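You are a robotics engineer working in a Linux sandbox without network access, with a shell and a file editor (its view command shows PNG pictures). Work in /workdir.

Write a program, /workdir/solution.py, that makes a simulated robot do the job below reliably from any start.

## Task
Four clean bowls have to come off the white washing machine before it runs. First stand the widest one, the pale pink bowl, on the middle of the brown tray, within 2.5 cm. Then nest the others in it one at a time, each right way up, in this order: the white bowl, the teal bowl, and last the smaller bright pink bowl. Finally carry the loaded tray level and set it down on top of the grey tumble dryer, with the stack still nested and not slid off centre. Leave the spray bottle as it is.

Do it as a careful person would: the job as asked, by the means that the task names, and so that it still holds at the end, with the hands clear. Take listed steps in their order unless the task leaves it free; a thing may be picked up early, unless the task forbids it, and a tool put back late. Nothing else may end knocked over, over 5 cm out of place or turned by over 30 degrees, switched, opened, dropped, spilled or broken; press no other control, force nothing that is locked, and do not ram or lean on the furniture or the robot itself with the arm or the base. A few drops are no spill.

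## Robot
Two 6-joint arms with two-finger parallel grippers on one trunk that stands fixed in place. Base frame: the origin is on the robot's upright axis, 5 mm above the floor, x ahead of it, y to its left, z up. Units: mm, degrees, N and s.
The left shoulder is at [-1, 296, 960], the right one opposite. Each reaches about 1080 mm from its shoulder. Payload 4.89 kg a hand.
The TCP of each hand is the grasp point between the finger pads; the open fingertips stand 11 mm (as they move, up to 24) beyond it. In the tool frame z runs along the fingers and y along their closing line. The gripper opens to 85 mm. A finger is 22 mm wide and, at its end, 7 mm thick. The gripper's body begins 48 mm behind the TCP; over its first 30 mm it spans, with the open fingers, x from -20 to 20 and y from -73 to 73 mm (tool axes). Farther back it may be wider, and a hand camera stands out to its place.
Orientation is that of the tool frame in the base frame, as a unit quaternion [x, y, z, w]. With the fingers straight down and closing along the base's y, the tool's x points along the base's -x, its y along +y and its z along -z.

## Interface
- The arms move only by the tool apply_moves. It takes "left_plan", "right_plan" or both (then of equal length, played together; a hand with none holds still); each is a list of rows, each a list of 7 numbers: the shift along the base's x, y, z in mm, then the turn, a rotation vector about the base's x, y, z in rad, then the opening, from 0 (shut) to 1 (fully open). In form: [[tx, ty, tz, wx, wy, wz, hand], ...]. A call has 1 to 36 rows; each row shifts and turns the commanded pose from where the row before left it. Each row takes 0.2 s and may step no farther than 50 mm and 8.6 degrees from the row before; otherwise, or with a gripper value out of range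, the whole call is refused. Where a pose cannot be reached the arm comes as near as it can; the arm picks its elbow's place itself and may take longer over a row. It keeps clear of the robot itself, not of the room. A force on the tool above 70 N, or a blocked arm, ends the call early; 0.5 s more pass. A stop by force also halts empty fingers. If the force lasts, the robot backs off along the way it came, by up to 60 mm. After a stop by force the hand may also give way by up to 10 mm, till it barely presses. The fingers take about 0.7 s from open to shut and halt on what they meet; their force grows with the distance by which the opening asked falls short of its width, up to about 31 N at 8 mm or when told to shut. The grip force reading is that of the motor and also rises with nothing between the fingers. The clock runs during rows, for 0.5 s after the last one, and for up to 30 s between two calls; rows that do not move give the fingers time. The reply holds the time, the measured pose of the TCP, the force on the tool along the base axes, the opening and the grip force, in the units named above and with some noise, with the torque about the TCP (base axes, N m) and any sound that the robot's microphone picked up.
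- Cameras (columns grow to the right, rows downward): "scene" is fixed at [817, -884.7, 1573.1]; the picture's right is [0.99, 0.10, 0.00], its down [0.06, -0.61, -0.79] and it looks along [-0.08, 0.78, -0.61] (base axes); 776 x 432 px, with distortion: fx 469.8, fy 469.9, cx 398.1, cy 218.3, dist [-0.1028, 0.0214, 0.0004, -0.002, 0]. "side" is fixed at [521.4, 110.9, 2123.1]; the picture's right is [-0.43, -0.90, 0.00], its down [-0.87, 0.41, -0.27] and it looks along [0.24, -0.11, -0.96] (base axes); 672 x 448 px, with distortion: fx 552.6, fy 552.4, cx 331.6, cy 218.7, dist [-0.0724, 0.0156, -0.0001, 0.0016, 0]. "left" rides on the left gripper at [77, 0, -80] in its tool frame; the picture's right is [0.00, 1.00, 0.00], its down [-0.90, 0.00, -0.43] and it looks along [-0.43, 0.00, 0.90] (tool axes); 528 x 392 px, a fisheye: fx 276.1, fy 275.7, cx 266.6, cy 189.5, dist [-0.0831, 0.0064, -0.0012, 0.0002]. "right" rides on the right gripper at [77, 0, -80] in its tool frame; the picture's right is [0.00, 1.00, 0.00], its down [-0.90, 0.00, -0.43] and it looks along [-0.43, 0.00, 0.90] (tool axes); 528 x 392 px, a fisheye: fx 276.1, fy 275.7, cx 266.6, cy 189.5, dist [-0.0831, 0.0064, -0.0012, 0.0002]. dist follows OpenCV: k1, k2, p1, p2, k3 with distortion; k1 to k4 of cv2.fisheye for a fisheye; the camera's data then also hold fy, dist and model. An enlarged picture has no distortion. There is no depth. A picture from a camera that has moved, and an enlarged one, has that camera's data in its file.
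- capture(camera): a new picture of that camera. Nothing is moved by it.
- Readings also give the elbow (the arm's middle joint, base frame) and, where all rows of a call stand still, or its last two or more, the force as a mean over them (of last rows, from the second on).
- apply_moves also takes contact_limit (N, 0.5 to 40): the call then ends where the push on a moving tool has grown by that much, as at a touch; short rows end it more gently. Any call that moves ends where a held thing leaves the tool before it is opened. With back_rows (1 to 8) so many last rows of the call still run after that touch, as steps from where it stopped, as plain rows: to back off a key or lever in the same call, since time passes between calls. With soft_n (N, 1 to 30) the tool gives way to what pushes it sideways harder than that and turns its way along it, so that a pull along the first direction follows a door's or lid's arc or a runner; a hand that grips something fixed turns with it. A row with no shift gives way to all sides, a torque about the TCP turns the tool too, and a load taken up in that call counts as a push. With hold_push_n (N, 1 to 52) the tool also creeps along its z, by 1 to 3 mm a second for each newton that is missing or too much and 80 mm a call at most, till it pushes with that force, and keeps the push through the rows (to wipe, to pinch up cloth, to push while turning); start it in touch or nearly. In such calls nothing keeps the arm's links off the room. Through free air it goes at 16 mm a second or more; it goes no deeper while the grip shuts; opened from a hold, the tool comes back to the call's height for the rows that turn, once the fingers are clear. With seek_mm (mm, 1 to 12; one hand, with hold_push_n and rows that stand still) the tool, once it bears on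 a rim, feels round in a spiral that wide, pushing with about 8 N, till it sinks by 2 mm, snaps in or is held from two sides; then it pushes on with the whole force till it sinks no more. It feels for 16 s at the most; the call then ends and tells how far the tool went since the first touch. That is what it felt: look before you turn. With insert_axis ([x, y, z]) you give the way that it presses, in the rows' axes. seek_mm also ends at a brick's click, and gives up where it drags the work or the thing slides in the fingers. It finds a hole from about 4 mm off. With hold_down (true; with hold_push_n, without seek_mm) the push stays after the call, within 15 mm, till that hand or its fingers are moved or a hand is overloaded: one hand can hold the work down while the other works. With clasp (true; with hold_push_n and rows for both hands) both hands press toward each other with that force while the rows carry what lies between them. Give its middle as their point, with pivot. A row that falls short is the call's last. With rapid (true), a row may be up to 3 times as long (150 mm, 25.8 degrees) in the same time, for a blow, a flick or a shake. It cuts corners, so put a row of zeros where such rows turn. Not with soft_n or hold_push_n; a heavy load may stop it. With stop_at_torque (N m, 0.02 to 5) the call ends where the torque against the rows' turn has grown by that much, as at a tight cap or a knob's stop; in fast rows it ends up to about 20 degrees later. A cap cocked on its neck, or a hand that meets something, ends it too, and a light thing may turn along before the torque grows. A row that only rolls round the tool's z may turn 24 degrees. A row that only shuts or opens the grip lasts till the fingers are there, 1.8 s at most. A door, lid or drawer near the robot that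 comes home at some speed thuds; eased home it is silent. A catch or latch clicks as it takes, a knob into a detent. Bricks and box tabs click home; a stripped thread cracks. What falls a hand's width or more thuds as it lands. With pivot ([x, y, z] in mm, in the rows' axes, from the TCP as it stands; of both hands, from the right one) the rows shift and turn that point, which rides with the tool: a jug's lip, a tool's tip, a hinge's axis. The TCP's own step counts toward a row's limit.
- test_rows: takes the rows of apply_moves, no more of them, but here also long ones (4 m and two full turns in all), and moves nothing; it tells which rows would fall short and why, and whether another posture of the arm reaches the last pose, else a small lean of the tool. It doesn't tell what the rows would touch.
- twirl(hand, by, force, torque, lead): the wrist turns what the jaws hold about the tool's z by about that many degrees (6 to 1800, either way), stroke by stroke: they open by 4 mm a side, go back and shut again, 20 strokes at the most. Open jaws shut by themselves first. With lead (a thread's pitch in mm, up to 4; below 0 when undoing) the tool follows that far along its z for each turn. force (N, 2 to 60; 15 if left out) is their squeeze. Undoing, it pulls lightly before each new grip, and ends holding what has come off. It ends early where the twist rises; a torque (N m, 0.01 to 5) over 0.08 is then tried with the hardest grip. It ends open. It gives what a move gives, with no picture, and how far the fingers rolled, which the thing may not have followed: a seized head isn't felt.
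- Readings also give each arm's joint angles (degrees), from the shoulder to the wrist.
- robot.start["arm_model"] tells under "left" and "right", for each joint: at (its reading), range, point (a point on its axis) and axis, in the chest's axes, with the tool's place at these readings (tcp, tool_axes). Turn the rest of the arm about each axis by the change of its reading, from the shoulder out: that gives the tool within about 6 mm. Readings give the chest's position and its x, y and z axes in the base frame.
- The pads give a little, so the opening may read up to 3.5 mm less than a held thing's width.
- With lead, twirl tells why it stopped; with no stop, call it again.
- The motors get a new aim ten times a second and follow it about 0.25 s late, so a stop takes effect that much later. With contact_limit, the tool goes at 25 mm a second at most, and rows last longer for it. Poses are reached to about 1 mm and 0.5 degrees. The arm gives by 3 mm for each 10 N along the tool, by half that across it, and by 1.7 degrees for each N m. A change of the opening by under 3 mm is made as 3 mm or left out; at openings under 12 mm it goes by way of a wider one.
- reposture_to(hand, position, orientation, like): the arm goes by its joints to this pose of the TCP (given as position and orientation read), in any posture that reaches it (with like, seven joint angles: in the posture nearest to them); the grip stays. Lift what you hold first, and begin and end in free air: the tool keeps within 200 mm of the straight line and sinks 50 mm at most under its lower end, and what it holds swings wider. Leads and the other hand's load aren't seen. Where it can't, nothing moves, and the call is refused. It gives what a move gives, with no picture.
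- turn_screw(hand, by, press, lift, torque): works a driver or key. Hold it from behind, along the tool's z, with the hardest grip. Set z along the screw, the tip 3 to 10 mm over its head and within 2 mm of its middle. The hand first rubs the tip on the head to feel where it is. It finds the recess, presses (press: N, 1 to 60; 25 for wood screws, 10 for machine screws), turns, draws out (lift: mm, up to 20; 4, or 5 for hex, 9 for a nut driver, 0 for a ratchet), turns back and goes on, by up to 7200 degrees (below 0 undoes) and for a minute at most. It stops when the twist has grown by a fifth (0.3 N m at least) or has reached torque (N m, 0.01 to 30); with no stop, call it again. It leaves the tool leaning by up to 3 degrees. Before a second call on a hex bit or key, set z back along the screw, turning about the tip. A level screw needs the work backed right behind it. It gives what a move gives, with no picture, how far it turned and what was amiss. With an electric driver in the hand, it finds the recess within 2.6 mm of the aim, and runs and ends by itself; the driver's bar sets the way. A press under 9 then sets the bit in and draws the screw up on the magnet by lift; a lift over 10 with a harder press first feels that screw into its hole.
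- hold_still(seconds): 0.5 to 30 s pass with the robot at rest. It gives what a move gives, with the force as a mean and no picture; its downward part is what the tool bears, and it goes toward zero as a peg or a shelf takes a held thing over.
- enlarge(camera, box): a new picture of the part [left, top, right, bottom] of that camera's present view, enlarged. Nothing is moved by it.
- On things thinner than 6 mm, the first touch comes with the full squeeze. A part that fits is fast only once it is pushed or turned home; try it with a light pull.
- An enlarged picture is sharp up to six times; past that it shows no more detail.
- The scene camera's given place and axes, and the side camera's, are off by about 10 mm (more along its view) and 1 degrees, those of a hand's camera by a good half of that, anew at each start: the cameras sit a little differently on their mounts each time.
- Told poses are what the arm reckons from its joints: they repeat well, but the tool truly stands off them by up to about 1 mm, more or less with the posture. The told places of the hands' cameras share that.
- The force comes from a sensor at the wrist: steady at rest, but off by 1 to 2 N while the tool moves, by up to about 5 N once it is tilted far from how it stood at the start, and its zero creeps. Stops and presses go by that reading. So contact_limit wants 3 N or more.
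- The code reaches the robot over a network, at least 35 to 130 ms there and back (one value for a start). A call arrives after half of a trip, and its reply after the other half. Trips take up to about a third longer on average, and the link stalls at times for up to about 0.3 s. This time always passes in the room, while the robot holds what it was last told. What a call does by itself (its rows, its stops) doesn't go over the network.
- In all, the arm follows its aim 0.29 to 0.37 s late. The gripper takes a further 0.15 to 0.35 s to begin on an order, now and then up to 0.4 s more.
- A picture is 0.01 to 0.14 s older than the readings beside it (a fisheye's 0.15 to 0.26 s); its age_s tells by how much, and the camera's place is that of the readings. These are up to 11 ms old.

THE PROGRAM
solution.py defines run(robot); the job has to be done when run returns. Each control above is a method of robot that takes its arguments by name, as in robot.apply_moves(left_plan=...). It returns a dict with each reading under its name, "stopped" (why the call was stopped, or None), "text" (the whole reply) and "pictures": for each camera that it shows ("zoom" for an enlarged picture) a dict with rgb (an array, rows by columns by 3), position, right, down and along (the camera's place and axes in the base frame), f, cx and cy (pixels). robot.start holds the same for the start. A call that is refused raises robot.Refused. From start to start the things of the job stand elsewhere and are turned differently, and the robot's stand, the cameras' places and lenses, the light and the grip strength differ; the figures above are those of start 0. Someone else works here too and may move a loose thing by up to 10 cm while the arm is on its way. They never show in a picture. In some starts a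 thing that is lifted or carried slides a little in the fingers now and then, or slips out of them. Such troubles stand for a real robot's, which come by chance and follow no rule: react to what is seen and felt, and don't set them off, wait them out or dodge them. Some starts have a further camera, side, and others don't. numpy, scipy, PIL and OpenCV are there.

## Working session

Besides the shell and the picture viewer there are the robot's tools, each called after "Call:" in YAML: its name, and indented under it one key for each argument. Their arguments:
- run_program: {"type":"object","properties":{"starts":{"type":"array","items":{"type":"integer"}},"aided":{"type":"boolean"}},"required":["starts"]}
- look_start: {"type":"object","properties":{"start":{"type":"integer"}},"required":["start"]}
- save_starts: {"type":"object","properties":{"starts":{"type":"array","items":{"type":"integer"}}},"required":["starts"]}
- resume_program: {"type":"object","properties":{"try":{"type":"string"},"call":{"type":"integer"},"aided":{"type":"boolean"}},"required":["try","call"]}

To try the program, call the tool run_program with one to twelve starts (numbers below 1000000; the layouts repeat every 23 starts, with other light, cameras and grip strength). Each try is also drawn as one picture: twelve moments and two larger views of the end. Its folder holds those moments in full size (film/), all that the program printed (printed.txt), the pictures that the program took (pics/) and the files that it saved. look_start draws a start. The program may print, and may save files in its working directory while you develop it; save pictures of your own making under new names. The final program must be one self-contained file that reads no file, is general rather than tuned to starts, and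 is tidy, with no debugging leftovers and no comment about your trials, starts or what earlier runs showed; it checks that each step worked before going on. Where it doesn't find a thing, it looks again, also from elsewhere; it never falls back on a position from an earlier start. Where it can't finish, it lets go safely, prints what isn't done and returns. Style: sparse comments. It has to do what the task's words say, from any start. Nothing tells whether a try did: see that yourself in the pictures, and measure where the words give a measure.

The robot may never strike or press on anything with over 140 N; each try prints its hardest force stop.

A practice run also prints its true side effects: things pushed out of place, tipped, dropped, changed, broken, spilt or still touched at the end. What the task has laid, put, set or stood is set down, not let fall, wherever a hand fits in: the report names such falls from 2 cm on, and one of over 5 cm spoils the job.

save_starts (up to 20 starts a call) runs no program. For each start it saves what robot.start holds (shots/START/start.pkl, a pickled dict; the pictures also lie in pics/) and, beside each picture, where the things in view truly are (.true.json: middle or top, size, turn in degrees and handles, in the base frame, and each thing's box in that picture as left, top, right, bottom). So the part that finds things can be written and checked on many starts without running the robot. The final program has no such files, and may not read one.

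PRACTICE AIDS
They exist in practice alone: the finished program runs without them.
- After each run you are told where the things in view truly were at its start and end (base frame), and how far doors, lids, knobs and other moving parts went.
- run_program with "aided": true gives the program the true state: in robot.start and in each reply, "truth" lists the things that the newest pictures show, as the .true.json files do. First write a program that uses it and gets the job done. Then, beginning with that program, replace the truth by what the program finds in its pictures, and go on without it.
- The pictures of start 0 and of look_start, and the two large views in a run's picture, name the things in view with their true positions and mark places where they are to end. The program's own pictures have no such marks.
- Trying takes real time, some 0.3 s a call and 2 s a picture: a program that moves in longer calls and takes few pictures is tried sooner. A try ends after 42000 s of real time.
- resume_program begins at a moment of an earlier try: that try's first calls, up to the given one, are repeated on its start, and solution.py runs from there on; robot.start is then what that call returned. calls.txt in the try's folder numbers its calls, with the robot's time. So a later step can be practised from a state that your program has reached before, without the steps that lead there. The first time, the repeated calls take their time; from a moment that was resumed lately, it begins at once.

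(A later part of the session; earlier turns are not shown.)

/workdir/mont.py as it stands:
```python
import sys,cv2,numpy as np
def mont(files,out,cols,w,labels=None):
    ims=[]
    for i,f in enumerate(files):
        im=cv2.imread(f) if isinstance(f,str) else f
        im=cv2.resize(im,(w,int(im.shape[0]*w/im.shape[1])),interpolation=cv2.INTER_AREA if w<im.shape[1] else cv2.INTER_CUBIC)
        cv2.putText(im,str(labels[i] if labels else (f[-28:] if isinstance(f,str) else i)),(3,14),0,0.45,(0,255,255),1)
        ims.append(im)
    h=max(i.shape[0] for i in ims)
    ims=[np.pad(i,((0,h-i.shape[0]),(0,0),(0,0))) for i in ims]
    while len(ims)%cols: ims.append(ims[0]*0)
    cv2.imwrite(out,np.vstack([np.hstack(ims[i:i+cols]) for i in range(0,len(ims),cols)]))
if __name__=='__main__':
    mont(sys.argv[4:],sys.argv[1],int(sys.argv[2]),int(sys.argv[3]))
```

```bash
cd /workdir && cat src/4_rig.py src/4x_look.py
```

```text
# ---------------------------------------------------------------- robot and surroundings

FAST, CARRY, SLOW, CREEP = 36.0, 24.0, 8.0, 2.0  # mm a row
TOUCH = 3.5  # N


class World:
    """Where the furniture and the things of the job were last seen."""

    def __init__(self, room):
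        self.room = room
        self.tray = None
        self.bowls = {}
        self.clutter = np.zeros((0, 2))

    @property
    def top(self):
        return place(self.room)[2]

    def spot(self, box, ahead, left):
        """A point on a top, by its shares of the depth and of the width."""
        return apply(self.room, box[0] + np.array([[ahead, left, 1]]) * (box[1] - box[0]))[0]

    def inset(self, points):
        """How far points lie inside the edges of the washer's or the dryer's top."""
        local = apply(inverse(self.room), points)[..., :2]
        return -np.minimum(box_gap(local, WASHER[:, :2]), box_gap(local, DRYER[:, :2]))

    def over_tops(self, points):
        """The same, taking both tops as one."""
        return -box_gap(apply(inverse(self.room), points)[..., :2], [WASHER[0, :2], DRYER[1, :2]])

    def off_tray(self, points):
        return box_gap(apply(inverse(self.tray), points)[..., :2], [-TRAY_HALF, TRAY_HALF])

    def stack_at(self, point):
        """The bowls at a point, from the lowest up."""
        here = [bowl for bowl, pose in self.bowls.items() if apart(place(pose), point) < 35]
        return sorted(here, key=lambda bowl: place(self.bowls[bowl])[2] - bowl.height)

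    def uppermost(self, bowl):
        return self.stack_at(place(self.bowls[bowl]))[-1]

    def seat(self, bowl):
        """Where the middle of the bowl's rim belongs."""
        index = BOWLS.index(bowl)
        return place(self.bowls[BOWLS[index - 1]] if index else self.tray) + bowl.rise * UP

    def is_seated(self, bowl):
        pose, seat = self.bowls[bowl], self.seat(bowl)
        play = 10 if self.uppermost(bowl) == bowl else 19
        return apart(place(pose), seat) < play and abs(place(pose) - seat)[2] < 6 and tilt_of(pose) < 8 * DEG

    def is_delivered(self):
        return edge_margin(self.tray, self.room, DRYER) > 0

    def move_bowl(self, bowl, pose):
        """Note a bowl's pose; those that it sits in snugly must be right under it."""
        self.bowls[bowl] = pose
        under = BOWLS[:BOWLS.index(bowl)]
        offset = place(pose) - self.seat(bowl) if under and under[-1] in self.bowls else 100 * UP
        if abs(offset[2]) < 5 and length(offset) < 40 and tilt_of(pose) < 5 * DEG:
            for other in set(self.stack_at(place(self.bowls[under[-1]]))) - {bowl}:
                self.bowls[other] = shift(*offset[:2], 0) @ self.bowls[other]

    def move_tray(self, pose):
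        """Note the tray's pose; if it has really moved, so has its load."""
        if self.tray is not None and length(apply(pose, TRAY_CORNERS) - apply(self.tray, TRAY_CORNERS)).max() > 6:
            self.bowls = {bowl: pose @ inverse(self.tray) @ own if self.off_tray(place(own)[None]) < 0 else own
                          for bowl, own in self.bowls.items()}
        self.tray = pose

    def note_clutter(self, views):
        cells, bare = bare_dryer(views, self.room)
        covered = cells[~bare, :2]
        self.clutter = covered[(cdist(covered, covered) < 30).sum(axis=1) >= 4]

    def gap(self, balls, ignore=(), tops=True):
        """Clearance of the balls; without tops, the fingers may come down on tops and tray."""
        centres, radii = balls
        local = apply(inverse(self.room), centres)
        gap = box_gap(local, FURNITURE[0])
        if self.tray is not None:
            box = np.array([[*-TRAY_HALF, 0], [*TRAY_HALF, TRAY_HEIGHT]])
            gap = np.minimum(gap, box_gap(apply(inverse(self.tray), centres), box))
        if not tops:
            gap = np.where(radii <= 12, np.inf, gap)
        if len(self.bowls) < len(BOWLS) - 1:
            gap = np.minimum(gap, box_gap(local, WASHER + BOWLS[0].height * UP))
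        for box in FURNITURE[1:]:
            gap = np.minimum(gap, box_gap(local, box) - 12)
        for bowl, pose in self.bowls.items():
            if bowl not in ignore:
                own = apply(inverse(pose), centres)
                half = bowl.height / 2
                excess = np.stack([length(own[..., :2]) - bowl.radius, abs(own[..., 2] + half) - half], axis=-1)
                gap = np.minimum(gap, signed_gap(excess))
        if len(self.clutter):
            aside = cdist(local.reshape(-1, 3)[:, :2], self.clutter).min(axis=1).reshape(gap.shape)
            gap = np.minimum(gap, np.maximum(aside - 50, local[..., 2] - BOTTLE_HEIGHT))
        return (gap - radii).min(axis=-1)


class Rig:
    """Moves the hands and takes pictures."""

    def __init__(self, robot):
        self.robot = robot
        self.readings = dict(robot.start)
        self.arms = {hand: Arm(hand, robot.start) for hand in HANDS}
        self.aim = {hand: self.measured(hand) for hand in HANDS}
        self.opening = dict.fromkeys(HANDS, FULL_OPENING)
        self.mounts = {}
        self.touching = False

    def measured(self, hand):
        axes = Rotation.from_quat(self.readings[f"{hand}_orientation"]).as_matrix()
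        return pose_of(self.readings[f"{hand}_position"], axes)

    def width(self, hand):
        return self.readings[f"{hand}_width"]

    def holds(self, hand):
        return self.opening[hand] == 0 and self.width(hand) > 1.2

    def posture(self, hand):
        return self.arms[hand].solve(self.aim[hand])

    def balls(self, hand):
        return self.arms[hand].balls(self.posture(hand), self.width(hand))

    def send(self, steps, **options):
        """Play the steps of each hand; returns why they were stopped, or None."""
        count, stopped = len(next(iter(steps.values()))), None
        for part in np.array_split(np.arange(count), -(-count // 36)):
            plans = {f"{hand}_plan": [[*row, self.opening[hand] / FULL_OPENING] for row in rows[part].tolist()]
                     for hand, rows in steps.items()}
            self.readings.update(self.robot.apply_moves(**plans, **options))
            stopped = self.readings["stopped"]
            if stopped:
                break
        return stopped

    def follow(self, paths, pace, touch=False):
        """Lead the hands together along equally long lists of poses, easing in and out."""
        if not paths:
            return None
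        paths = {hand: np.concatenate([self.aim[hand][None], path]) for hand, path in paths.items()}
        moves = np.array([[difference(a, b) for a, b in zip(path, path[1:])] for path in paths.values()])
        effort = np.maximum(length(moves[..., :3]), 270 * length(moves[..., 3:])).max(axis=0)
        progress = np.r_[0, np.cumsum(effort + 1e-6)]
        if progress[-1] < 0.1:
            return None
        count = int(progress[-1] / pace) + 3
        shares = np.r_[0, np.minimum(np.minimum(np.arange(count) + 1, count - np.arange(count)), 3)]
        marks = np.interp(np.cumsum(shares) / shares.sum() * progress[-1], progress, np.arange(len(progress)))
        index = np.minimum(marks.astype(int), len(effort) - 1)
        steps = {}
        for (hand, path), move in zip(paths.items(), moves):
            rest = move[index] * (marks - index)[:, None]
            poses = pose_of(place(path[index]) + rest[:, :3], rotation(rest[:, 3:]) @ path[index, :3, :3])
            steps[hand] = np.array([difference(a, b) for a, b in zip(poses, poses[1:])] + [np.zeros(6)])
        self.touching = touch
        stopped = self.send(steps, **({"contact_limit": TOUCH} if touch else {}))
        for hand, path in paths.items():
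            miss = difference(self.measured(hand), path[-1])
            if length(miss[:3]) > 8 or length(miss[3:]) > 4 * DEG:
                stopped = stopped or f"the {hand} hand fell short"
        for hand, path in paths.items():
            self.aim[hand] = self.measured(hand) if stopped else path[-1]
        return stopped

    def move(self, goals, pace, touch=False):
        return self.follow({hand: goal[None] for hand, goal in goals.items()}, pace, touch)

    def raise_by(self, hands, height, pace, touch=False):
        return self.move({hand: shift(0, 0, height) @ self.aim[hand] for hand in hands}, pace, touch)

    def grip(self, hands, opening):
        self.opening.update(dict.fromkeys(hands, float(opening)))
        self.send({hand: np.zeros((5, 6)) for hand in hands})

    def view(self, camera, picture=None):
        view = View(picture or self.robot.capture(camera=camera)["pictures"][camera], camera)
        if camera in self.mounts:
            view.pose = self.measured(camera) @ self.mounts[camera] @ inverse(self.measured(camera)) @ view.pose
        for hand in HANDS:
            centres, radii = self.balls(hand)
            in_sight = slice(-12, None) if hand == camera else slice(None)
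            view.hide_balls(centres[in_sight], radii[in_sight] + 2)
        return view

    def enlarged(self, view, points):
        """A sharper view of some points from a camera that has not moved since the given view."""
        pixels, size = view.project(points), np.array(view.clear.shape[::-1])
        low = np.clip(pixels.min(axis=0), 0, size - 40)
        box = np.r_[low, np.clip(pixels.max(axis=0), low + 40, size)].astype(int).tolist()
        close = self.view(view.camera, self.robot.enlarge(camera=view.camera, box=box)["pictures"]["zoom"])
        tones = [each.read(each.tones[0], each.project(points)) for each in (close, view)]
        close.white = view.white + np.median(tones[0] - tones[1], axis=0)
        return close

    def calibrate(self, hand, picture=None):
        """Find how the hand's camera really sits from where it sees the open finger pads."""
        view, tool, opening = self.view(hand, picture), self.measured(hand), self.width(hand)
        score = partial(pad_score, [view, view], opening)
        offsets = grid(np.arange(-16, 17), np.arange(-16, 17), np.arange(-32, 33, 2)) @ view.pose[:3, :3].T
        seen = best_fit(score, shortlist(score, pose_of(offsets) @ tool, 2, 6, 1), (1, 1, 1, 0, 0, 0), (2, 2, 1, 1, 1))
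        pads = [apply(seen, grid((-16, 16), (38 * side, 55 * side), (-30, 16))) for side in (-1, 1)]
        score = partial(pad_score, [self.enlarged(view, pad) for pad in pads], opening)
        seen = best_fit(score, [seen] * 8, (0.8, 0.8, 0.8, 0.5, 0.5, 0.5), [4, 4, 4, 2, 2, 2] + [1] * 12)
        if score(seen[None], 1)[0] > 0.5:
            self.mounts[hand] = inverse(seen) @ tool
        return hand in self.mounts


class Lookout:
    """Finds the tray and the bowls in pictures and keeps the world up to date."""

    def __init__(self, rig, world):
        self.rig, self.world = rig, world
        self.missing = set(BOWLS)

    def look(self, *hands):
        views = [self.rig.view(hand) for hand in hands]
        for view in views:
            view.balance(self.world.room)
        return views

    def screened(self, view, target=None, pose=None):
        """The view without the other bowls; given the target's pose, only without those in front of it."""
        view = copy(view)
        view.clear = view.clear.copy()
        for bowl, own in self.world.bowls.items():
            if bowl != target and (pose is None or length(place(own - view.pose)) < length(place(pose - view.pose)) - 10):
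                view.hide(apply(own, bowl.hull(4)))
        return view

    def tray_guesses(self, views):
        if self.world.tray is not None:
            yield [self.world.tray] * 2
        spots = grid(np.arange(WASHER[0, 0], WASHER[1, 0], 18), np.arange(WASHER[0, 1], DRYER[1, 1], 18), [0])
        spots, brown = apply(self.world.room, spots), 0.0
        for view in views:
            tint, seen = view.tint(spots[:, None] + grid(*[np.linspace(-110, 110, 9)] * 2, [10]))
            brown = brown + (likeness(tint, TRAY_TINT) * seen).mean(axis=-1)
        poses = pose_of(spots[np.argsort(-brown)[:300], None]) @ turn(0, 0, np.arange(0, 180, 9) * DEG)
        yield shortlist(partial(mean_support, tray_evidence, views), poses.reshape(-1, 4, 4), 10, 5, 25)

    def locate_tray(self, views):
        views = [self.screened(view) for view in views]
        known = self.world.tray
        for guesses in self.tray_guesses(views):
            spread = (10, 10, 6 if known is None else 0, 0, 0, 4)
            pose = best_fit(partial(mean_support, tray_evidence, views), guesses, spread, (8, 6, 4) + FINE)
            values, shown = appraise(tray_evidence, views, pose)
            if self.tray_ok(views, pose, values, shown):
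                flipped = known is not None and pose[:3, 0] @ known[:3, 0] < 0
                self.world.move_tray(pose @ turn(0, 0, flipped * np.pi))
                return True
        return False

    def tray_ok(self, views, pose, values, shown):
        return values.min() > 0.42 and shown.min() > 0.15

    def bowl_ok(self, bowl, views, pose, values, shown):
        return values[:3].mean() > 0.42 and values[3] > 0.45 and shown[1] > 0.45

    def evidence(self, bowl, pose):
        """The test for the bowl at about this pose, where another one may hide its body."""
        beside = [own for other, own in self.world.bowls.items() if other != bowl and apart(place(own), place(pose)) < 60]
        return partial(bowl_evidence, bowl, any(place(pose - own)[2] < bowl.height - 10 for own in beside))

    def measure_bowl(self, bowl, views, guess, spread=(5, 5, 3, 2, 2, 0), **options):
        """The bowl's exact pose near the guess, from the camera that sees it best; None if it is not there."""
        evidence = self.evidence(bowl, guess)
        shown = [appraise(evidence, [self.screened(view, bowl, guess)], guess)[1, 1] for view in views]
        scales = [view.lens["f"] / length(place(guess - view.pose)) for view in views]
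        best = np.argmax(np.power(shown, 4) * scales)
        if shown[best] < 0.45:
            return None
        view = views[best] if scales[best] > 1.3 else self.rig.enlarged(views[best], apply(guess, bowl.hull(25)))
        views = [self.screened(view, bowl, guess)]
        pose = best_fit(partial(mean_support, evidence, views), [guess] * 4, spread, FINE, **options)
        values, shown = appraise(evidence, views, pose)
        return pose if self.bowl_ok(bowl, views, pose, values, shown) else None

    def bowl_guesses(self, bowl, views):
        """Likely poses: where it was, standing anywhere on the tops, or fallen near where it was."""
        world, last = self.world, self.world.bowls.get(bowl)
        if last is not None:
            yield last
        spots = grid(np.arange(WASHER[0, 0], WASHER[1, 0], 6), np.arange(WASHER[0, 1], DRYER[1, 1], 6), [bowl.height])
        spots = apply(world.room, spots[spots[:, 1] < WASHER[1, 1]] if last is None else spots)
        if last is not None:
            spots = spots[apart(spots, place(last)) < 300]
        for other, pose in world.bowls.items():
            spots = spots[(apart(spots, place(pose)) > 95) | (other == bowl)]
        spots[world.off_tray(spots) < 0, 2] += TRAY_FLOOR
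        score = partial(mean_support, partial(bowl_evidence, bowl, False), [self.screened(view, bowl) for view in views])
        yield from self.likeliest(score, pose_of(spots), (4, 4, 2, 0, 0, 0))
        if last is not None:
            states = RNG.normal((*place(last)[:2], world.top + 75, 0, 0, 0), (55, 55, 18, 0.3, 0.3, 0), (30000, 6))
            score = partial(mean_support, partial(bowl_evidence, bowl, True), views)
            yield from self.likeliest(score, free_pose(states), (10, 10, 10, 12, 12, 0))

    @staticmethod
    def likeliest(score, poses, spread):
        rough = shortlist(score, poses, 0.6 * spread[0], 10, 15)
        found = np.array([fit(score, pose, spread, (0.6 * spread[0],) + FINE, size=100) for pose in rough])
        return [pose for pose in shortlist(score, found, 1, 3, 15) if score(pose[None], 1)[0] > UNSEEN + 0.03]

    def locate_bowl(self, bowl, views, earlier=()):
        """Find the bowl with the cameras where they now are; earlier views help to guess."""
        self.missing.add(bowl)
        for guess in self.bowl_guesses(bowl, [*views, *earlier]):
            pose = self.measure_bowl(bowl, views, guess)
            if pose is not None:
                self.world.move_bowl(bowl, righted(pose) if tilt_of(pose) < 4 * DEG else pose)
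                self.missing.remove(bowl)
                return True
        return False

    def review(self, views, held=None):
        """Look for any bowl that the views show to be gone from its place."""
        for bowl, pose in list(self.world.bowls.items()):
            if bowl != held and [other for other in self.world.stack_at(place(pose)) if other != held][-1] == bowl:
                evidence, clear = self.evidence(bowl, pose), [self.screened(view, bowl, pose) for view in views]
                pose = fit(partial(mean_support, evidence, clear), pose, (2, 2, 1, 0, 0, 0), FINE[3:], size=50)
                values, shown = appraise(evidence, clear, pose)
                if self.gone(bowl, clear, pose, values, shown):
                    self.locate_bowl(bowl, views)

    def gone(self, bowl, views, pose, values, shown):
        return shown[1] > 0.7 and (values[:3].mean() < 0.25 or values[3] < 0.3)
```

```bash
cd /workdir && cat src/5_plan.py
```

```text
# ---------------------------------------------------------------- planning

STANDOFF = 45.0
BOWL_LIFT, TRAY_LIFT = 34.0, 25.0


def pinch(lean, sway, side):
    """Tool axes that pinch a wall facing +x: leaning out over it and swayed along it."""
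    return turn(0, lean, 0) @ turn(sway, 0, 0) @ turn(0, 0, side * np.pi / 2) @ turn(np.pi, 0, 0)


def rim_grasp(bowl, around, extra, sway, side):
    """Tool poses in the bowl's frame; extra is lean beyond that of the wall."""
    wall = turn(0, 0, around) @ shift(bowl.radius - 2.8, 0, 0) @ turn(0, bowl.flare, 0) @ shift(0, 0, -bowl.depth / 2)
    return wall @ pinch(extra, sway, side) @ shift(0, 0, bowl.depth / 2 - TIP - 6 * abs(np.sin(sway)))


def tray_grasp(site, lean, sway, side):
    """Tool poses in the tray's frame that pinch its wall at (x, y, facing), fingertips just clear."""
    axes = pinch(lean, sway, side)
    corners = apply(axes, grid((-11, 11), np.outer((-1, 1), (TRAY_OPENING / 2, TRAY_OPENING / 2 + 7)).ravel(), [0]))
    height = 1.2 + (np.where(corners[..., 0] < 0, TRAY_FLOOR, 0) - corners[..., 2]).max(axis=-1)
    inward = (TRAY_HEIGHT - height) / 2 * np.tan(lean)
    return level_pose([*site[:2], 0, site[2]]) @ shift(-inward, 0, height) @ axes @ shift(0, 0, -TIP)


def withdrawn(tool, distance):
    """The tool drawn up off a wall between its fingers."""
    closing = tool[..., :3, 1]
    return pose_of(distance * unit(UP - closing * closing[..., 2:])) @ tool


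def edge_margin(trays, room, box):
    """How far the tray stays inside the edges of a top."""
    corners = apply(inverse(room) @ trays, TRAY_CORNERS)[..., :2]
    return np.minimum(corners - box[0, :2], box[1, :2] - corners).min(axis=(-1, -2))


TRAY_OPENING = 22.0
END, SIDE = TRAY_HALF - TRAY_WALL / 2
# Places on the tray's wall as (x, y, facing, cost); the second hand takes the opposite one.
TRAY_SITES = [(END, y, 0, abs(y) / 60) for y in (0, -25, 25, -50, 50)]
TRAY_SITES += [(x, SIDE, np.pi / 2, 2.0) for x in (-100, 100)]
TRAY_STYLES = grid(np.array([0, 8, 16, 26, 38]) * DEG, np.array([0, -15, 15, -30, 30, -45, 45, -57, 57]) * DEG, (-1, 1))
TRAY_STYLE_COSTS = TRAY_STYLES[:, 0] / (14 * DEG) + (TRAY_STYLES[:, 1] / (35 * DEG)) ** 2


class Planner:
    """Chooses grasps, viewpoints and routes that the arms can reach without touching anything."""

    def __init__(self, rig, world):
        self.rig, self.world = rig, world

    def gap(self, hand, postures, opening=TRAVEL_OPENING, alone=True, **options):
        arm = self.rig.arms[hand]
        gap = np.full(postures.shape[:-1], -np.inf)
        usable = arm.slack(postures) > -2 * DEG
        if usable.any():
            balls = arm.balls(postures[usable], opening)
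            gaps = [self.world.gap(balls, **options), arm.own_gap(balls)]
            if not alone:
                gaps.append(balls_gap(balls, self.rig.balls(OTHER[hand])) - 15)
            gap[usable] = np.min(gaps, axis=0)
        return gap

    def strain(self, hand, poses, least=2.0, ample=15.0, **options):
        """Cost of tool poses: zero when at ease, infinite when out of reach or too near anything."""
        postures = self.rig.arms[hand].solve(poses)
        slack, gap = Arm.slack(postures), self.gap(hand, postures, **options)
        cost = np.clip(1 - slack / (16 * DEG), 0, 1) ** 2 + np.clip((ample - gap) / (ample - least), 0, 1) ** 2
        return np.where((slack > 0) & (gap > least), 1.5 * cost, np.inf)

    def effort(self, hand, poses):
        return length(self.rig.arms[hand].solve(poses) - self.rig.posture(hand))

    def route(self, hand, goal):
        """Legs of tool poses that bring the empty hand to the goal, or None."""
        arm, opening = self.rig.arms[hand], max(self.rig.width(hand), TRAVEL_OPENING)
        ends = np.array([self.rig.aim[hand], goal])
        postures = arm.solve(ends)
        end_gaps = self.gap(hand, postures, opening, alone=False)

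        def is_free(states):
            wanted = np.minimum(25, (end_gaps - 3 + 60 * cdist(states, postures)).min(axis=1))
            return self.gap(hand, states, opening, alone=False) > wanted

        nearby = arm.solve(pose_of(RNG.normal((0, 0, 50), (70, 70, 50), (300, 3))) @ ends[RNG.integers(2, size=300)])
        between = postures[0] + RNG.random((300, 1)) * (postures[1] - postures[0]) + RNG.normal(0, 0.35, (300, 6))
        legs = find_route(*postures, RNG.permutation(np.vstack([nearby, between])), is_free,
                          np.array([1, 1, 1.3, 2, 2, 5]) * DEG)
        return legs and [arm.tool(leg) for leg in legs]

    def viewpoints(self, hand, target, avoid=None, distance=340.0, vary=0.0):
        """Tool poses, best first, that show the target and stay clear of the other hand's poses."""
        around, steep, far = grid(np.arange(0, 360, 15) * DEG, np.array([15, 30, 42, 54, 66]) * DEG,
                                  distance * np.array([0.85, 1, 1.25, 1.6, 2.1])).T
        eye = target + far[:, None] * (np.sin(steep)[:, None] * heading(around) + np.cos(steep)[:, None] * UP)
        poses = pose_of(eye) @ turn(0, 0, around) @ pinch(steep - 15 * DEG, 0, 0) @ shift(-77, 0, 80)
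        cost = self.strain(hand, poses, 35, 70) + 2.5 * abs(np.log(far / distance)) + abs(steep - 35 * DEG)
        cost += 0.3 * self.effort(hand, poses) + vary * RNG.random(len(poses))
        arm, other = self.rig.arms[hand], self.rig.arms[OTHER[hand]]
        taken = self.rig.aim[OTHER[hand]][None]
        others = other.balls(other.solve(taken if avoid is None else np.concatenate([taken, avoid])))
        for i in np.flatnonzero(np.isfinite(cost)):
            sight = np.linspace(eye[i], target, 12)[:-3]
            cost[i] += 1.5 * (balls_gap((sight, np.zeros(len(sight))), others)[-1] < 25)
            shelved = box_gap(apply(inverse(self.world.room), sight), SHELF).min() < 30
            if shelved or balls_gap(arm.balls(arm.solve(poses[i])), others).min() < 60:
                cost[i] = np.inf
        return poses[ranked(cost)]

    def hover(self, bowl, point):
        """The height of the rim at which a held bowl clears what stands at a point."""
        world = self.world
        rims = [place(pose)[2] + other.radius * np.sin(tilt_of(pose)) for other, pose in world.bowls.items()
                if other != bowl and apart(place(pose), point) < bowl.radius + other.radius - 5]
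        return max([world.top + BOWL_LIFT] + [rim + 14 for rim in rims]) + bowl.height

    def bowl_grasps(self, bowl, seat):
        """(hand, tool pose), best first, from which the bowl can be taken to the seat."""
        extras, sways = np.arange(0, 41, 8) * DEG, np.array([0, -18, 18]) * DEG
        arounds, options = np.arange(0, 360, 15) * DEG, []
        targets = shift(*seat[:2], [[seat[2]], [self.hover(bowl, seat)]])
        pose = self.world.bowls[bowl]
        for hand, sway, side in product(HANDS, sways, (-1, 1)):
            setting = targets @ rim_grasp(bowl, arounds, 0, sway, side)
            set_cost = self.strain(hand, setting, ignore=[bowl, *self.world.stack_at(seat)], tops=False).max(axis=0)
            around, extra = grid(arounds, extras).T
            poses = pose @ rim_grasp(bowl, around - yaw_of(pose), extra, sway, side)
            cost = self.strain(hand, poses, ignore=self.world.stack_at(place(pose)), tops=False)
            cost += self.strain(hand, poses @ shift(0, 0, -STANDOFF)) + 0.15 * self.effort(hand, poses)
            cost += extra / (12 * DEG) + abs(sway) / (14 * DEG) + 12 * heading(around) @ pose[:3, 2]
            cost += (set_cost + 0.3 * abs(wrap(around[:, None] - arounds))).min(axis=1)
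            options += [(cost[i], hand, poses[i]) for i in ranked(cost)[:3]]
        return [option[1:] for option in sorted(options, key=lambda option: option[0])]

    def free_seats(self, bowl):
        """Bare places on the tops for the bowl's rim, those best in reach of both hands first."""
        world = self.world
        seats = apply(world.room, grid(np.arange(-200, 150, 35), np.arange(WASHER[0, 1], 0, 35), [bowl.height]))
        seats = seats[(world.inset(seats) > 65) & (world.gap((seats[:, None], np.zeros(1))) > bowl.radius + 30)]
        return seats[np.argsort(np.max([apart(seats, arm.base) for arm in self.rig.arms.values()], axis=0))]

    def bowl_way(self, hand, bowl, grasp, seat):
        """Legs of tool poses that bring a held bowl low to the side of its seat, and legs on over it."""
        world, hover = self.world, self.hover(bowl, seat)
        now = righted(self.rig.aim[hand] @ inverse(grasp))
        start = np.r_[place(now)[:2], self.hover(bowl, place(now)), yaw_of(now)]
        radius = min(apart(place(now), seat), bowl.radius + BOWLS[0].radius + 22)
        others = {other: pose for other, pose in world.bowls.items() if other != bowl}

        def is_free(states):
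            free = self.gap(hand, self.rig.arms[hand].solve(level_pose(states) @ grasp), bowl.wall, ignore=[bowl]) > 5
            free &= world.over_tops(states[:, :3]) > min(60, world.over_tops(np.array([start[:3], seat])).min() - 1)
            for other, pose in others.items():
                above = states[:, 2] - place(pose)[2] - bowl.height - other.radius * np.sin(tilt_of(pose))
                wanted = min(bowl.radius + other.radius + 14, apart(start[:3], place(pose)) - 1)
                free &= (above > 6) | (apart(states[:, :3], place(pose)) > wanted)
            return free

        spin, swing = grid(np.arange(-270, 271, 15) * DEG, np.array([0, -30, 30, -60, 60, -100, 100]) * DEG).T
        over = np.c_[np.tile([*seat[:2], hover], (len(spin), 1)), start[3] + spin]
        high = over + np.pad(radius * heading(bearing(start[:3] - seat) + swing), ((0, 0), (0, 1)))
        high[:, 2] = max(hover, start[2])
        low, seated = high - [0, 0, high[0, 2] - start[2], 0], over - [0, 0, hover - seat[2], 0]
        stops = level_pose(np.stack([low, high, over, seated], axis=1)) @ grasp
        ignore = [bowl, *world.stack_at(seat)]
        cost = self.strain(hand, stops, opening=RELEASE_OPENING, ignore=ignore, tops=False).max(axis=1)
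        rolled = self.rig.arms[hand].solve(stops)[..., 5] - self.rig.posture(hand)[5]
        cost[abs(rolled + spin[:, None]).max(axis=1) > np.pi] = np.inf
        cost[~is_free(low)] = np.inf
        for i in ranked(cost + 0.3 * abs(spin) + 0.4 * abs(swing))[:12]:
            onward = [np.linspace(low[i], high[i], 6), np.linspace(high[i], over[i], 12)]
            if is_free(np.vstack(onward)).all():
                nodes = start + RNG.random((500, 1)) * (low[i] - start) + RNG.normal(0, (110, 110, 0, 0.3), (500, 4))
                nodes[::4, 2] += 45
                legs = find_route(start, low[i], nodes, is_free, np.array([8, 8, 2, 3 * DEG]))
                if legs:
                    return [[level_pose(leg) @ grasp for leg in part] for part in (legs, onward)]
        return None

    def tray_holds(self, tray):
        """For each hand and place on the wall: the grasps in the tray's frame that it can take, with costs."""
        holds = {}
        for hand, (index, site), flip in product(HANDS, enumerate(TRAY_SITES), (0, 1)):
            grasps = turn(0, 0, flip * np.pi) @ tray_grasp(site, *TRAY_STYLES.T)
            cost = TRAY_STYLE_COSTS + site[3] + self.hold_strain(hand, tray, grasps)
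            holds[hand, index, flip] = grasps[np.isfinite(cost)], cost[np.isfinite(cost)]
        return holds

    def with_tray_at(self, tray):
        world = copy(self.world)
        world.move_tray(tray)
        return Planner(self.rig, world)

    def hold_strain(self, hand, tray, grasps):
        poses = np.stack([tray @ grasps, withdrawn(tray @ grasps, 30)])
        return self.with_tray_at(tray).strain(hand, poses, 0, 10, opening=TRAY_OPENING, tops=False).max(axis=0)

    def can_lead(self, grasps, trays):
        """Whether the hands can follow the tray all the way, clear of the room and of each other."""
        postures = {hand: self.rig.arms[hand].solve(trays @ grasp) for hand, grasp in grasps.items()}
        for hand, states in postures.items():
            if abs(np.diff(states, axis=0)).max() > 1 or self.gap(hand, states, 4, ignore=BOWLS, tops=False).min() < 0:
                return False
        balls = [self.rig.arms[hand].balls(states) for hand, states in postures.items()]
        return len(balls) < 2 or balls_gap(*balls).min() > 20

    def tray_carry(self, tray, goals, costs, enough=0.5):
        """The best (grasps of both hands, goal) for carrying the tray from where it is, or None."""
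        holds, best, least = self.tray_holds(tray), None, np.inf
        pairs = [[holds[hand, index, flip ^ k] for k, hand in enumerate(HANDS)]
                 for index, flip in product(range(len(TRAY_SITES)), (0, 1))]
        pairs = [pair for pair in pairs if all(len(cost) for _, cost in pair)]
        for i, pair in product(ranked(costs), pairs):
            if costs[i] + sum(cost.min() for _, cost in pair) > least - enough:
                continue
            if any(Arm.slack(self.rig.arms[hand].solve(goals[i] @ grasps)).max() < 0
                   for hand, (grasps, _) in zip(HANDS, pair)):
                continue
            left, right = (cost + self.hold_strain(hand, goals[i], grasps) for hand, (grasps, cost) in zip(HANDS, pair))
            total = (left[:, None] + right + costs[i]).ravel()
            for k in ranked(total)[:10]:
                grasps = dict(zip(HANDS, (pair[0][0][k // len(right)], pair[1][0][k % len(right)])))
                if total[k] < least and self.can_lead(grasps, shift(0, 0, TRAY_LIFT) @ line(tray, goals[i], 14)):
                    best, least = (grasps, goals[i]), total[k]
        return best

    def tray_places(self, tray, aheads, lefts):
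        """Tray poses on a grid over the tops, with the cost of getting there and of nearby clutter."""
        room = self.world.room
        yaws = np.r_[yaw_of(tray) - yaw_of(room), np.arange(0, 360, 15) * DEG]
        states = grid(aheads, lefts, [0], yaws[abs(wrap(yaws - yaws[0])) < 100 * DEG])
        poses = room @ level_pose(states)
        cost = abs(wrap(states[:, 3] - yaws[0])) + length(place(poses) - place(tray)) / 400
        if len(self.world.clutter):
            cost[cdist(states[:, :2], self.world.clutter).min(axis=1) < length(TRAY_HALF) + 25] = np.inf
        return poses, cost

    def carry_to_dryer(self, tray):
        goals, cost = self.tray_places(tray, (-205, -185, -155, -120, -80, -30), (-210, -185, -160, -135, -100, -60))
        margin = edge_margin(goals, self.world.room, DRYER)
        return self.tray_carry(tray, goals, np.where(margin > 6, cost + np.maximum(50 - margin, 0) / 15, np.inf))
```

```bash
cd /workdir && cat src/6_job.py; cat exp/devwrap.py; cat logv.py ed.py
```

```text
# ---------------------------------------------------------------- the job

class Job:
    def __init__(self, robot):
        self.rig = Rig(robot)
        self.world = World(None)
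        self.eyes, self.plan = Lookout(self.rig, self.world), Planner(self.rig, self.world)

    def go(self, hand, goal):
        """Bring an empty hand to the goal; False if there is no way or it was stopped."""
        legs = self.plan.route(hand, goal)
        self.rig.opening[hand] = TRAVEL_OPENING
        return bool(legs) and not any(self.rig.follow({hand: leg}, FAST) for leg in legs)

    def watch(self, hand, target, **options):
        return any(self.go(hand, pose) for pose in self.plan.viewpoints(hand, target, **options)[:4])

    def seek(self, name, locate, near=None):
        """Look from one place after another till locate(views) succeeds."""
        for attempt in range(10):
            if locate(self.eyes.look(*HANDS)):
                return
            target = near if near is not None and attempt < 4 else self.world.spot(WASHER, *RNG.uniform(0.2, 0.8, 2))
            self.watch(HANDS[attempt % 2], target, vary=1.0)
        raise Unfinished(f"the {name} was not found")

    def find_tray(self):
        self.seek("tray", self.eyes.locate_tray, None if self.world.tray is None else place(self.world.tray))

    def find_bowl(self, bowl):
        last = self.world.bowls.get(bowl)
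        self.seek(bowl.name, partial(self.eyes.locate_bowl, bowl), None if last is None else place(last))

    def get_bearings(self):
        """Calibrate the hand cameras and find the furniture; returns the views that served."""
        rig, pictures = self.rig, self.rig.robot.start["pictures"]
        for swing in (40, -80, 120, 0):
            ready = [hand in rig.mounts or rig.calibrate(hand, pictures.get(hand)) for hand in HANDS]
            views = [rig.view(camera, pictures.get(camera)) for camera in ("scene", *HANDS)]
            self.world.room = search_room(views)
            if all(ready) and self.world.room is not None:
                return views
            rig.move({hand: rig.aim[hand] @ turn(0, 0, swing * DEG) for hand in HANDS}, FAST)
            pictures = {}
        raise Unfinished("the washing machine and the dryer were not found")

    def survey(self):
        world, eyes = self.world, self.eyes
        earlier = self.get_bearings()
        world.note_clutter(earlier)
        self.watch("left", world.spot(DRYER, 0.45, 0.2), distance=480)
        self.watch("right", world.spot(WASHER, 0.5, 0.4), distance=450)
        earlier += eyes.look(*HANDS)
        self.watch("left", world.spot(WASHER, 0.5, 0.6), distance=450)
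        views = eyes.look(*HANDS)
        if not eyes.locate_tray(earlier[1:] + views):
            self.find_tray()
            earlier, views = earlier + views, eyes.look(*HANDS)
        world.room[2, 3] = place(world.tray)[2]
        world.room = fit(partial(room_score, earlier[1:] + views), world.room, (20, 20, 0, 0, 0, 2),
                         (8, 8, 4, 4, 4, 2, 2, 2), pivot=shift(0, -320, 0))
        world.note_clutter(earlier + views)
        for bowl in sorted(BOWLS, key=lambda bowl: -length(bowl.tint[:2])):
            eyes.locate_bowl(bowl, views, earlier[1:-1])

    def choose_move(self, bowl):
        """The bowl to take next, its grasps, and a bare place for it if it can't go straight to its seat."""
        top = self.world.uppermost(bowl)
        for aside in [None] * (top == bowl) + list(self.plan.free_seats(top)[:40:4]):
            options = self.plan.bowl_grasps(top, self.world.seat(top) if aside is None else aside)
            if options:
                return top, options, aside
        raise Unfinished(f"the {top.name} is out of reach")

    def approach(self, bowl, options):
        """Bring a hand before the bowl while the other watches the tray; returns it with its grasp."""
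        for hand, tool in options[:8]:
            before = tool @ shift(0, 0, -STANDOFF)
            there = pose_of(place(self.world.tray - self.world.bowls[bowl]) + 110 * UP) @ tool
            self.watch(OTHER[hand], place(self.world.tray), avoid=np.array([tool, before, there]))
            if self.go(hand, before):
                return hand, inverse(self.world.bowls[bowl]) @ tool
        raise Unfinished(f"there is no clear way to the {bowl.name}")

    def pick(self, hand, bowl, grasp):
        """Pinch the rim and lift; returns the bowl's pose in the tool frame, or None."""
        rig, world = self.rig, self.world
        expected = world.bowls[bowl] @ grasp
        views = self.eyes.look(*HANDS)
        if not self.eyes.locate_tray(views):
            self.find_tray()
            return None
        if not self.eyes.locate_bowl(bowl, views):
            return None
        self.eyes.review(views)
        tool = world.bowls[bowl] @ grasp
        clear = self.plan.gap(hand, rig.arms[hand].solve(tool[None]), ignore=world.stack_at(place(world.bowls[bowl])), tops=False)
        if self.eyes.missing or length(place(tool - expected)) > 12 or clear < 0:
            return None
        rig.move({hand: tool @ shift(0, 0, -bowl.depth - 8)}, SLOW)
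        if not rig.move({hand: tool}, 2 * CREEP, touch=True):
            rig.grip([hand], 0)
        if not rig.holds(hand) or rig.width(hand) > bowl.wall + 8:
            self.release(hand, bowl, world.bowls[bowl])
            return None
        centre = place(world.bowls[bowl])
        rig.raise_by([hand], max(self.plan.hover(bowl, centre) - centre[2], 10), SLOW)
        # The pads turn the bowl about the pinched spot till its wall lies flat between them.
        out = unit(place(grasp) * [1, 1, 0])
        wall = pose_of((bowl.radius - 5) * out - bowl.depth / 2 * UP)
        extra = np.arcsin(abs(grasp[2, 1])) - bowl.flare
        return inverse(grasp) @ wall @ turn(*(extra * np.cross(UP, out))) @ inverse(wall)

    def see_held(self, hand, bowl, held, views):
        """How the bowl now sits in the fingers."""
        tool, pivot = self.rig.measured(hand), inverse(held) @ shift(0, 0, TIP - 6)
        for spread in ((3, 1, 3, 3, 4, 3), (6, 2, 6, 8, 14, 6)):
            pose = self.eyes.measure_bowl(bowl, views, tool @ held, spread, pivot=pivot)
            if pose is not None:
                return inverse(tool) @ pose
        return held

    def put(self, hand, bowl, held, aside):
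        """Take the held bowl to its seat, or aside, looking again before each stage."""
        rig, world = self.rig, self.world
        for stage in range(8):
            if not rig.holds(hand):
                break
            views = self.eyes.look(*HANDS)
            held = self.see_held(hand, bowl, held, views)
            world.bowls[bowl] = rig.measured(hand) @ held
            self.eyes.locate_tray(views)
            self.eyes.review(views, bowl)
            seat = world.seat(bowl) if aside is None else aside
            if apart(place(rig.aim[hand] @ held), seat) < 15:
                if self.lower(hand, bowl, held, seat):
                    break
                continue
            way = self.plan.bowl_way(hand, bowl, inverse(held), seat)
            if way is None:
                break
            self.watch(OTHER[hand], place(world.tray), avoid=np.concatenate([leg[::-4][::-1] for leg in way[0] + way[1]]))
            for leg in way[0] + way[1] * (stage > 0):
                if not rig.holds(hand) or rig.follow({hand: leg}, CARRY):
                    break
        if rig.holds(hand) and not rig.touching:
            rig.raise_by([hand], world.top + bowl.height - 8 - place(rig.aim[hand] @ held)[2], CREEP, touch=True)
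        self.release(hand, bowl, rig.measured(hand) @ held)

    def lower(self, hand, bowl, held, seat):
        """Let the bowl down till it touches; if that is not at its seat, lift it again."""
        rig = self.rig
        seated = pose_of(seat, righted(rig.aim[hand] @ held)[:3, :3]) @ inverse(held)
        above = shift(0, 0, self.plan.hover(bowl, seat) - seat[2]) @ seated
        _ = (rig.move({hand: above}, SLOW) or rig.move({hand: shift(0, 0, 7) @ seated}, 2 * CREEP, touch=True)
             or rig.raise_by([hand], -13, CREEP / 2, touch=True))
        if rig.holds(hand) and place(rig.measured(hand) - seated)[2] > 7:
            rig.move({hand: above}, SLOW)
            return False
        return True

    def release(self, hand, bowl, pose):
        self.rig.grip([hand], max(RELEASE_OPENING, self.rig.width(hand) + 6))
        self.rig.move({hand: self.rig.aim[hand] @ shift(0, 0, -STANDOFF)}, SLOW)
        self.world.bowls[bowl] = pose
        self.eyes.missing.add(bowl)

    def bring(self, bowl):
        bowl, options, aside = self.choose_move(bowl)
        hand, grasp = self.approach(bowl, options)
        held = self.pick(hand, bowl, grasp)
        if held is not None:
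            self.put(hand, bowl, held, aside)

    def take_tray(self, grasps):
        """Pinch the tray's wall with the given hands; False if it had moved or was missed."""
        rig, world, expected = self.rig, self.world, self.world.tray
        above = {hand: withdrawn(expected @ grasp, 40) for hand, grasp in grasps.items()}
        for order in (list(grasps), list(grasps)[::-1]):
            if any(length(place(rig.aim[hand] - above[hand])) > 40 for hand in grasps):
                self.watch(OTHER[order[0]], place(expected), avoid=above[order[0]][None])
            if all(self.go(hand, above[hand]) for hand in order):
                break
        else:
            raise Unfinished("there is no clear way to the tray")
        if not self.eyes.locate_tray(self.eyes.look(*HANDS)):
            return False
        if length(apply(world.tray, TRAY_CORNERS) - apply(expected, TRAY_CORNERS)).max() > 10:
            return False
        rig.opening.update(dict.fromkeys(grasps, TRAY_OPENING))
        tools = {hand: world.tray @ grasp for hand, grasp in grasps.items()}
        rig.move({hand: withdrawn(tool, 24) for hand, tool in tools.items()}, SLOW)
        if rig.move(tools, CREEP, touch=True):
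            rig.raise_by(grasps, 1, CREEP)
        if all(length(place(rig.measured(hand) - tool)) < 6 for hand, tool in tools.items()):
            rig.grip(grasps, 0)
        if all(rig.holds(hand) for hand in grasps):
            return True
        self.leave_tray(grasps)
        return False

    def leave_tray(self, hands):
        self.rig.grip(hands, TRAY_OPENING - 4)
        self.rig.move({hand: withdrawn(self.rig.aim[hand], 45) for hand in hands}, SLOW)

    def carry(self):
        rig, world = self.rig, self.world
        plan = self.plan.carry_to_dryer(world.tray)
        if plan is None:
            raise Unfinished("the hands cannot both reach the tray")
        grasps, goal = plan
        if not self.take_tray(grasps):
            return
        grasps = {hand: inverse(world.tray) @ rig.aim[hand] for hand in grasps}
        trays = shift(0, 0, TRAY_LIFT) @ line(world.tray, goal, 30)
        if not rig.raise_by(grasps, TRAY_LIFT, 2 * CREEP) and all(rig.holds(hand) for hand in grasps):
            rig.follow({hand: trays @ grasp for hand, grasp in grasps.items()}, CARRY * 0.7)
        self.set_tray_down(grasps)

    def set_tray_down(self, grasps):
        """Lower the tray where it is till each hand that still holds it has felt it land."""
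        rig, world = self.rig, self.world

        def height(hand):
            return place(rig.aim[hand] - grasps[hand])[2] - world.top

        rig.move({hand: shift(0, 0, -height(hand)) @ rig.aim[hand] for hand in grasps if rig.holds(hand)}, CREEP, touch=True)
        for hand in grasps:
            if rig.holds(hand) and height(hand) > 2:
                rig.raise_by([hand], -height(hand), CREEP, touch=True)
        hand = min(grasps, key=height)
        tray = rig.aim[hand] @ inverse(grasps[hand])
        world.move_tray(level_pose([*place(tray)[:2], world.top, yaw_of(tray)]))
        self.leave_tray(grasps)

    def next_bowl(self):
        return next((bowl for bowl in BOWLS if not self.world.is_seated(bowl)), None)

    def work(self):
        self.survey()
        for _ in range(40):
            for bowl in BOWLS:
                if bowl in self.eyes.missing:
                    self.find_bowl(bowl)
            if self.next_bowl():
                self.bring(self.next_bowl())
                continue
            if not self.world.is_delivered():
                self.carry()
            if self.world.is_delivered():
                for hand in HANDS:
                    self.watch(hand, place(self.world.tray), distance=400)
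            self.find_tray()
            self.find_bowl(BOWLS[-1])
            if self.world.is_delivered() and not self.next_bowl():
                return
        raise Unfinished("too many attempts failed")


def run(robot):
    job = Job(robot)
    job.work()


# ---- development wrapper
import pickle as _pk, json as _js
_DEV={'truth':None,'log':[],'ids':{},'n':0}
np.set_printoptions(precision=1,suppress=True,linewidth=170)
def _true(what):
    th=_DEV['truth']
    if th is None: return None
    if what in('room','tray'):
        t=th.get(what)
        return t and level_pose([*(t.get('top') or [*t['centre'][:2],t['foot_top_z'][0]]),(t['yaw']+(90 if what=='room' else 0))*DEG])
    t=th.get(BOWLS.index(what))
    return t and (np.array([*t['centre'][:2],(t['centre'][2]+np.mean(t['foot_top_z']))/2+what.height/2 if t['tilt']==0 else t['centre'][2]+what.height/2]),t['tilt'])
def _absorb(r):
    tr=r.get('truth')
    if not tr: return
    th=_DEV['truth']=dict(_DEV['truth'] or {})
    mix=[t for t in tr if t['name']=='mixing bowl']
    for t in tr:
        k={'manicure bowl':0,'rinse bowl':1,'stone tray':'tray','tumble dryer top':'room'}.get(t['name'])
        if k is not None: th[k]=t
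    if len(mix)==2: th[2],th[3]=mix
    elif len(mix)==1 and 2 in th: th[min((2,3),key=lambda k:np.linalg.norm(np.subtract(th[k]['centre'],mix[0]['centre'])))]=mix[0]
def note(tag,what,pose,views,values,shown,ok,quiet=False):
    t=_true(what); name=getattr(what,'name',what); msg=''; err=None
    if isinstance(what,str):
        if t is not None: err=place(pose)-place(t); msg='err %s yaw %.1f'%(err,wrap(2*(yaw_of(pose)-yaw_of(t)))/2/DEG)
    else:
        if t is not None: err=place(pose)-what.height/2*(pose[:3,2]-UP)-t[0]; msg='err %s tilt %d/'%(err,t[1])
        msg+='%.1f'%(tilt_of(pose)/DEG)
    if not quiet: print('[%d]'%_DEV['n'],tag,name,np.round(place(pose)).astype(int),msg,'q',' '.join('%.2f'%v for v in values),'seen %.2f'%shown[1],'ok' if ok else 'NO')
    if t is not None:
        for v in views: _DEV['ids'].setdefault(id(v.lens),v.lens)
        _DEV['log'].append(dict(n=_DEV['n'],tag=tag,what=name,pose=pose,true=t,err=err,values=values,shown=shown,ok=ok,views=[dict(id=id(v.lens),pose=v.pose,white=v.white,clear=np.packbits(v.clear)) for v in views],truth=_DEV['truth']))
def _hook(cls,name,after):
    old=getattr(cls,name)
    def new(self,*a,**k):
        r=old(self,*a,**k); after(self,r,*a); return r
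    setattr(cls,name,new)
import sys as _sys
def _caller():
    f=_sys._getframe(); names=[]
    while f: names.append(f.f_code.co_name); f=f.f_back
    return '/'.join([n for n in names if n in('survey','pick','see_held','put','review','seek','take_tray')][::-1])
def _say(*a): print('[%d]'%_DEV['n'],*a)
def _state():
    th=_DEV['truth']
    return th and [tuple(int(x) for x in np.subtract(th[k]['centre'],th['tray']['centre']))+(th[k]['tilt'],) for k in range(4) if k in th]
_hook(Lookout,'tray_ok',lambda s,r,views,pose,values,shown: note(_caller(),'tray',pose,views,values,shown,r))
_hook(Lookout,'bowl_ok',lambda s,r,bowl,views,pose,values,shown: note(_caller(),bowl,pose,views,values,shown,r))
_hook(Lookout,'gone',lambda s,r,bowl,views,pose,values,shown: note('gone?',bowl,pose,views,values,shown,not r,not r))
_hook(Job,'survey',lambda s,r: _true('room') is not None and _say('room err',place(s.world.room-_true('room')),'%.1f'%(wrap(yaw_of(s.world.room)-yaw_of(_true('room')))/DEG),'clutter',len(s.world.clutter)))
_hook(Job,'approach',lambda s,r,bowl,o: _say('== approach',bowl.name,r[0],'lean %.0f sway %.0f'%(np.arcsin(abs(r[1][2,1]))/DEG,np.arcsin(r[1][2,0])/DEG)))
_hook(Job,'lower',lambda s,r,hand,bowl,held,seat: _say('lowered',r,place(s.rig.measured(hand)@held)-seat,s.rig.readings[hand+'_wrist_force'],_state()))
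_hook(Job,'go',lambda s,r,hand,goal: r or _say('GO FAILED',hand,place(goal)))
_hook(Job,'watch',lambda s,r,hand,goal: r or _say('WATCH FAILED',hand,goal))
_hook(Rig,'grip',lambda s,r,hands,o: _say('grip',o,[(s.width(h),s.readings[h+'_wrist_force']) for h in hands],_state() if o else ''))
_hook(Rig,'follow',lambda s,r,*a: r and 'fell short' in r and _say('SHORT',r))
_hook(Planner,'bowl_way',lambda s,r,*a: r is None and _say('NO WAY'))
_hook(Planner,'carry_to_dryer',lambda s,r,t: _say('== carry plan',r and ([(place(g).round(),'lean %.0f sway %.0f'%(np.arcsin(abs(g[2,1]))/DEG,np.arcsin(g[2,0])/DEG)) for g in r[0].values()],'margin %.0f'%edge_margin(r[1],s.world.room,DRYER))))
class _Spy:
    def __init__(s,r): s._r=r; s.start=r.start; s.Refused=r.Refused; _absorb(r.start)
    def __getattr__(s,n):
        def f(**k):
            _DEV['n']+=1; r=getattr(s._r,n)(**k); _absorb(r)
            if r.get('stopped') and 'changed by as much' not in r['stopped']: print('[%d]'%_DEV['n'],'STOP',r['stopped'][:110])
            if n=='apply_moves':
                extra=[l for l in r['text'].split('\n') if not l.startswith(('t:','left','right','chest','stopped'))]
                if extra: print('[%d]'%_DEV['n'],'TEXT',' | '.join(extra)[:200])
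            return r
        return f
_run=run
def run(robot):
    try: _run(_Spy(robot))
    finally:
        _say('END',_state())
        if _DEV['log']: _pk.dump(dict(log=_DEV['log'],views=_DEV['ids'],start={k:v for k,v in robot.start.items()}),open('log.pkl','wb'))
import pickle,glob,numpy as np,cv2,sys
import core as C
from mont import mont
np.set_printoptions(precision=2,suppress=True,linewidth=170)
BY={b.name:b for b in C.BOWLS}
def load(run):
    f=glob.glob(f'runs/{run}*/**/log.pkl',recursive=True)[0] if not run.endswith('.pkl') else run
    d=pickle.load(open(f,'rb'))
    def V(x):
        v=C.View(d['views'][x['id']]); v.pose=x['pose']; v.white=x['white']; v.clear=np.unpackbits(x['clear'])[:v.clear.size].reshape(v.clear.shape); return v
    return d['log'],V,d['start']
def circle(pose,r,z=0,n=90):
    a=np.linspace(0,2*np.pi,n); return C.apply(pose,r*C.heading(a)+[0,0,z])
def shape(what,pose):
    if what=='tray':
        c=np.array([[-1,-1],[1,-1],[1,1],[-1,1],[-1,-1]])*C.TRAY_HALF
        p=np.linspace(c[:-1],c[1:],20,axis=1).reshape(-1,2)
        return [C.apply(pose,np.c_[p,np.full(len(p),z)]) for z in (22,0)]
    if what=='room':
        return [C.apply(pose,C.border(b,40)[0]) for b in (C.WASHER,C.DRYER)]
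    return [circle(pose,BY[what].radius)]
def draw(v,items,k=3,crop=None,mask=False):
    im=cv2.resize(np.ascontiguousarray(v.lens['rgb'][...,::-1]),None,fx=k,fy=k,interpolation=cv2.INTER_CUBIC)
    if mask:
        cs,_=cv2.findContours(cv2.resize(v.clear,None,fx=k,fy=k,interpolation=cv2.INTER_NEAREST),cv2.RETR_LIST,cv2.CHAIN_APPROX_SIMPLE); cv2.drawContours(im,cs,-1,(0,200,200),1)
    allp=[]
    for pts,col in items:
        px=(v.project(pts)+0.5)*k-0.5; allp.append(px)
        for p in px:
            if np.abs(p).max()<5000: cv2.circle(im,tuple(np.round(p*16).astype(int)),16,col,-1,cv2.LINE_AA,4)
    if crop:
        p=np.vstack(allp); c=(p.min(0)+p.max(0))/2; h=min(max(np.ptp(p,axis=0))/2+crop,max(im.shape)/2)
        M=np.array([[1,0,h-c[0]],[0,1,h-c[1]]]); im=cv2.warpAffine(im,np.round(M),(int(2*h),int(2*h)))
    return im
def true_pose(e):
    return e['true'] if e['what'] in('tray','room') else C.pose_of(e['true'][0])
def show(items,cols,w):
    ims=[];lab=[]
    for e,V in items:
        for k in e['views']:
            v=V(k); it=[(p,(0,255,0)) for p in shape(e['what'],true_pose(e))]+[(p,(255,0,0)) for p in shape(e['what'],e['pose'])]
            if v.read(v.clear,v.project(it[-1][0])).any(): ims.append(draw(v,it,2,50,True)); lab.append(f"{e['n']} {e['tag']} {e['what']} {e['ok']} {e['values']}")
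    mont(ims,'tmp/v.png',cols,w,lab)
if __name__=='__main__':
    log,V,_=load(sys.argv[1])
    show([(e,V) for e in log if eval(sys.argv[4],{'np':np},e)],int(sys.argv[2]),int(sys.argv[3]))
import re
def swap(path,name,new):
    """replace top-level def/class or a method (name with leading 4 spaces in new)"""
    s=open(path).read(); new=new.strip('\n')
    ind=re.match(r' *',new).group()
    m=re.search(r'^(%s@\w+\n)?%s(def|class) %s\b.*\n(?:(?:%s[ ]+.*)?\n)*'%(ind,ind,name,ind),s,re.M)
    assert m,name
    old=m.group(); tail=old[len(old.rstrip('\n')):]
    open(path,'w').write(s[:m.start()]+(new+tail if new else '')+s[m.end():])
def sub(path,a,b):
    s=open(path).read(); assert s.count(a)==1,(s.count(a),a); open(path,'w').write(s.replace(a,b))
```

```bash
cd /workdir && python logv.py 013 3 480 'n in (92,93,107,133,98) and what=="white bowl"'
```

```text
(no output)
```

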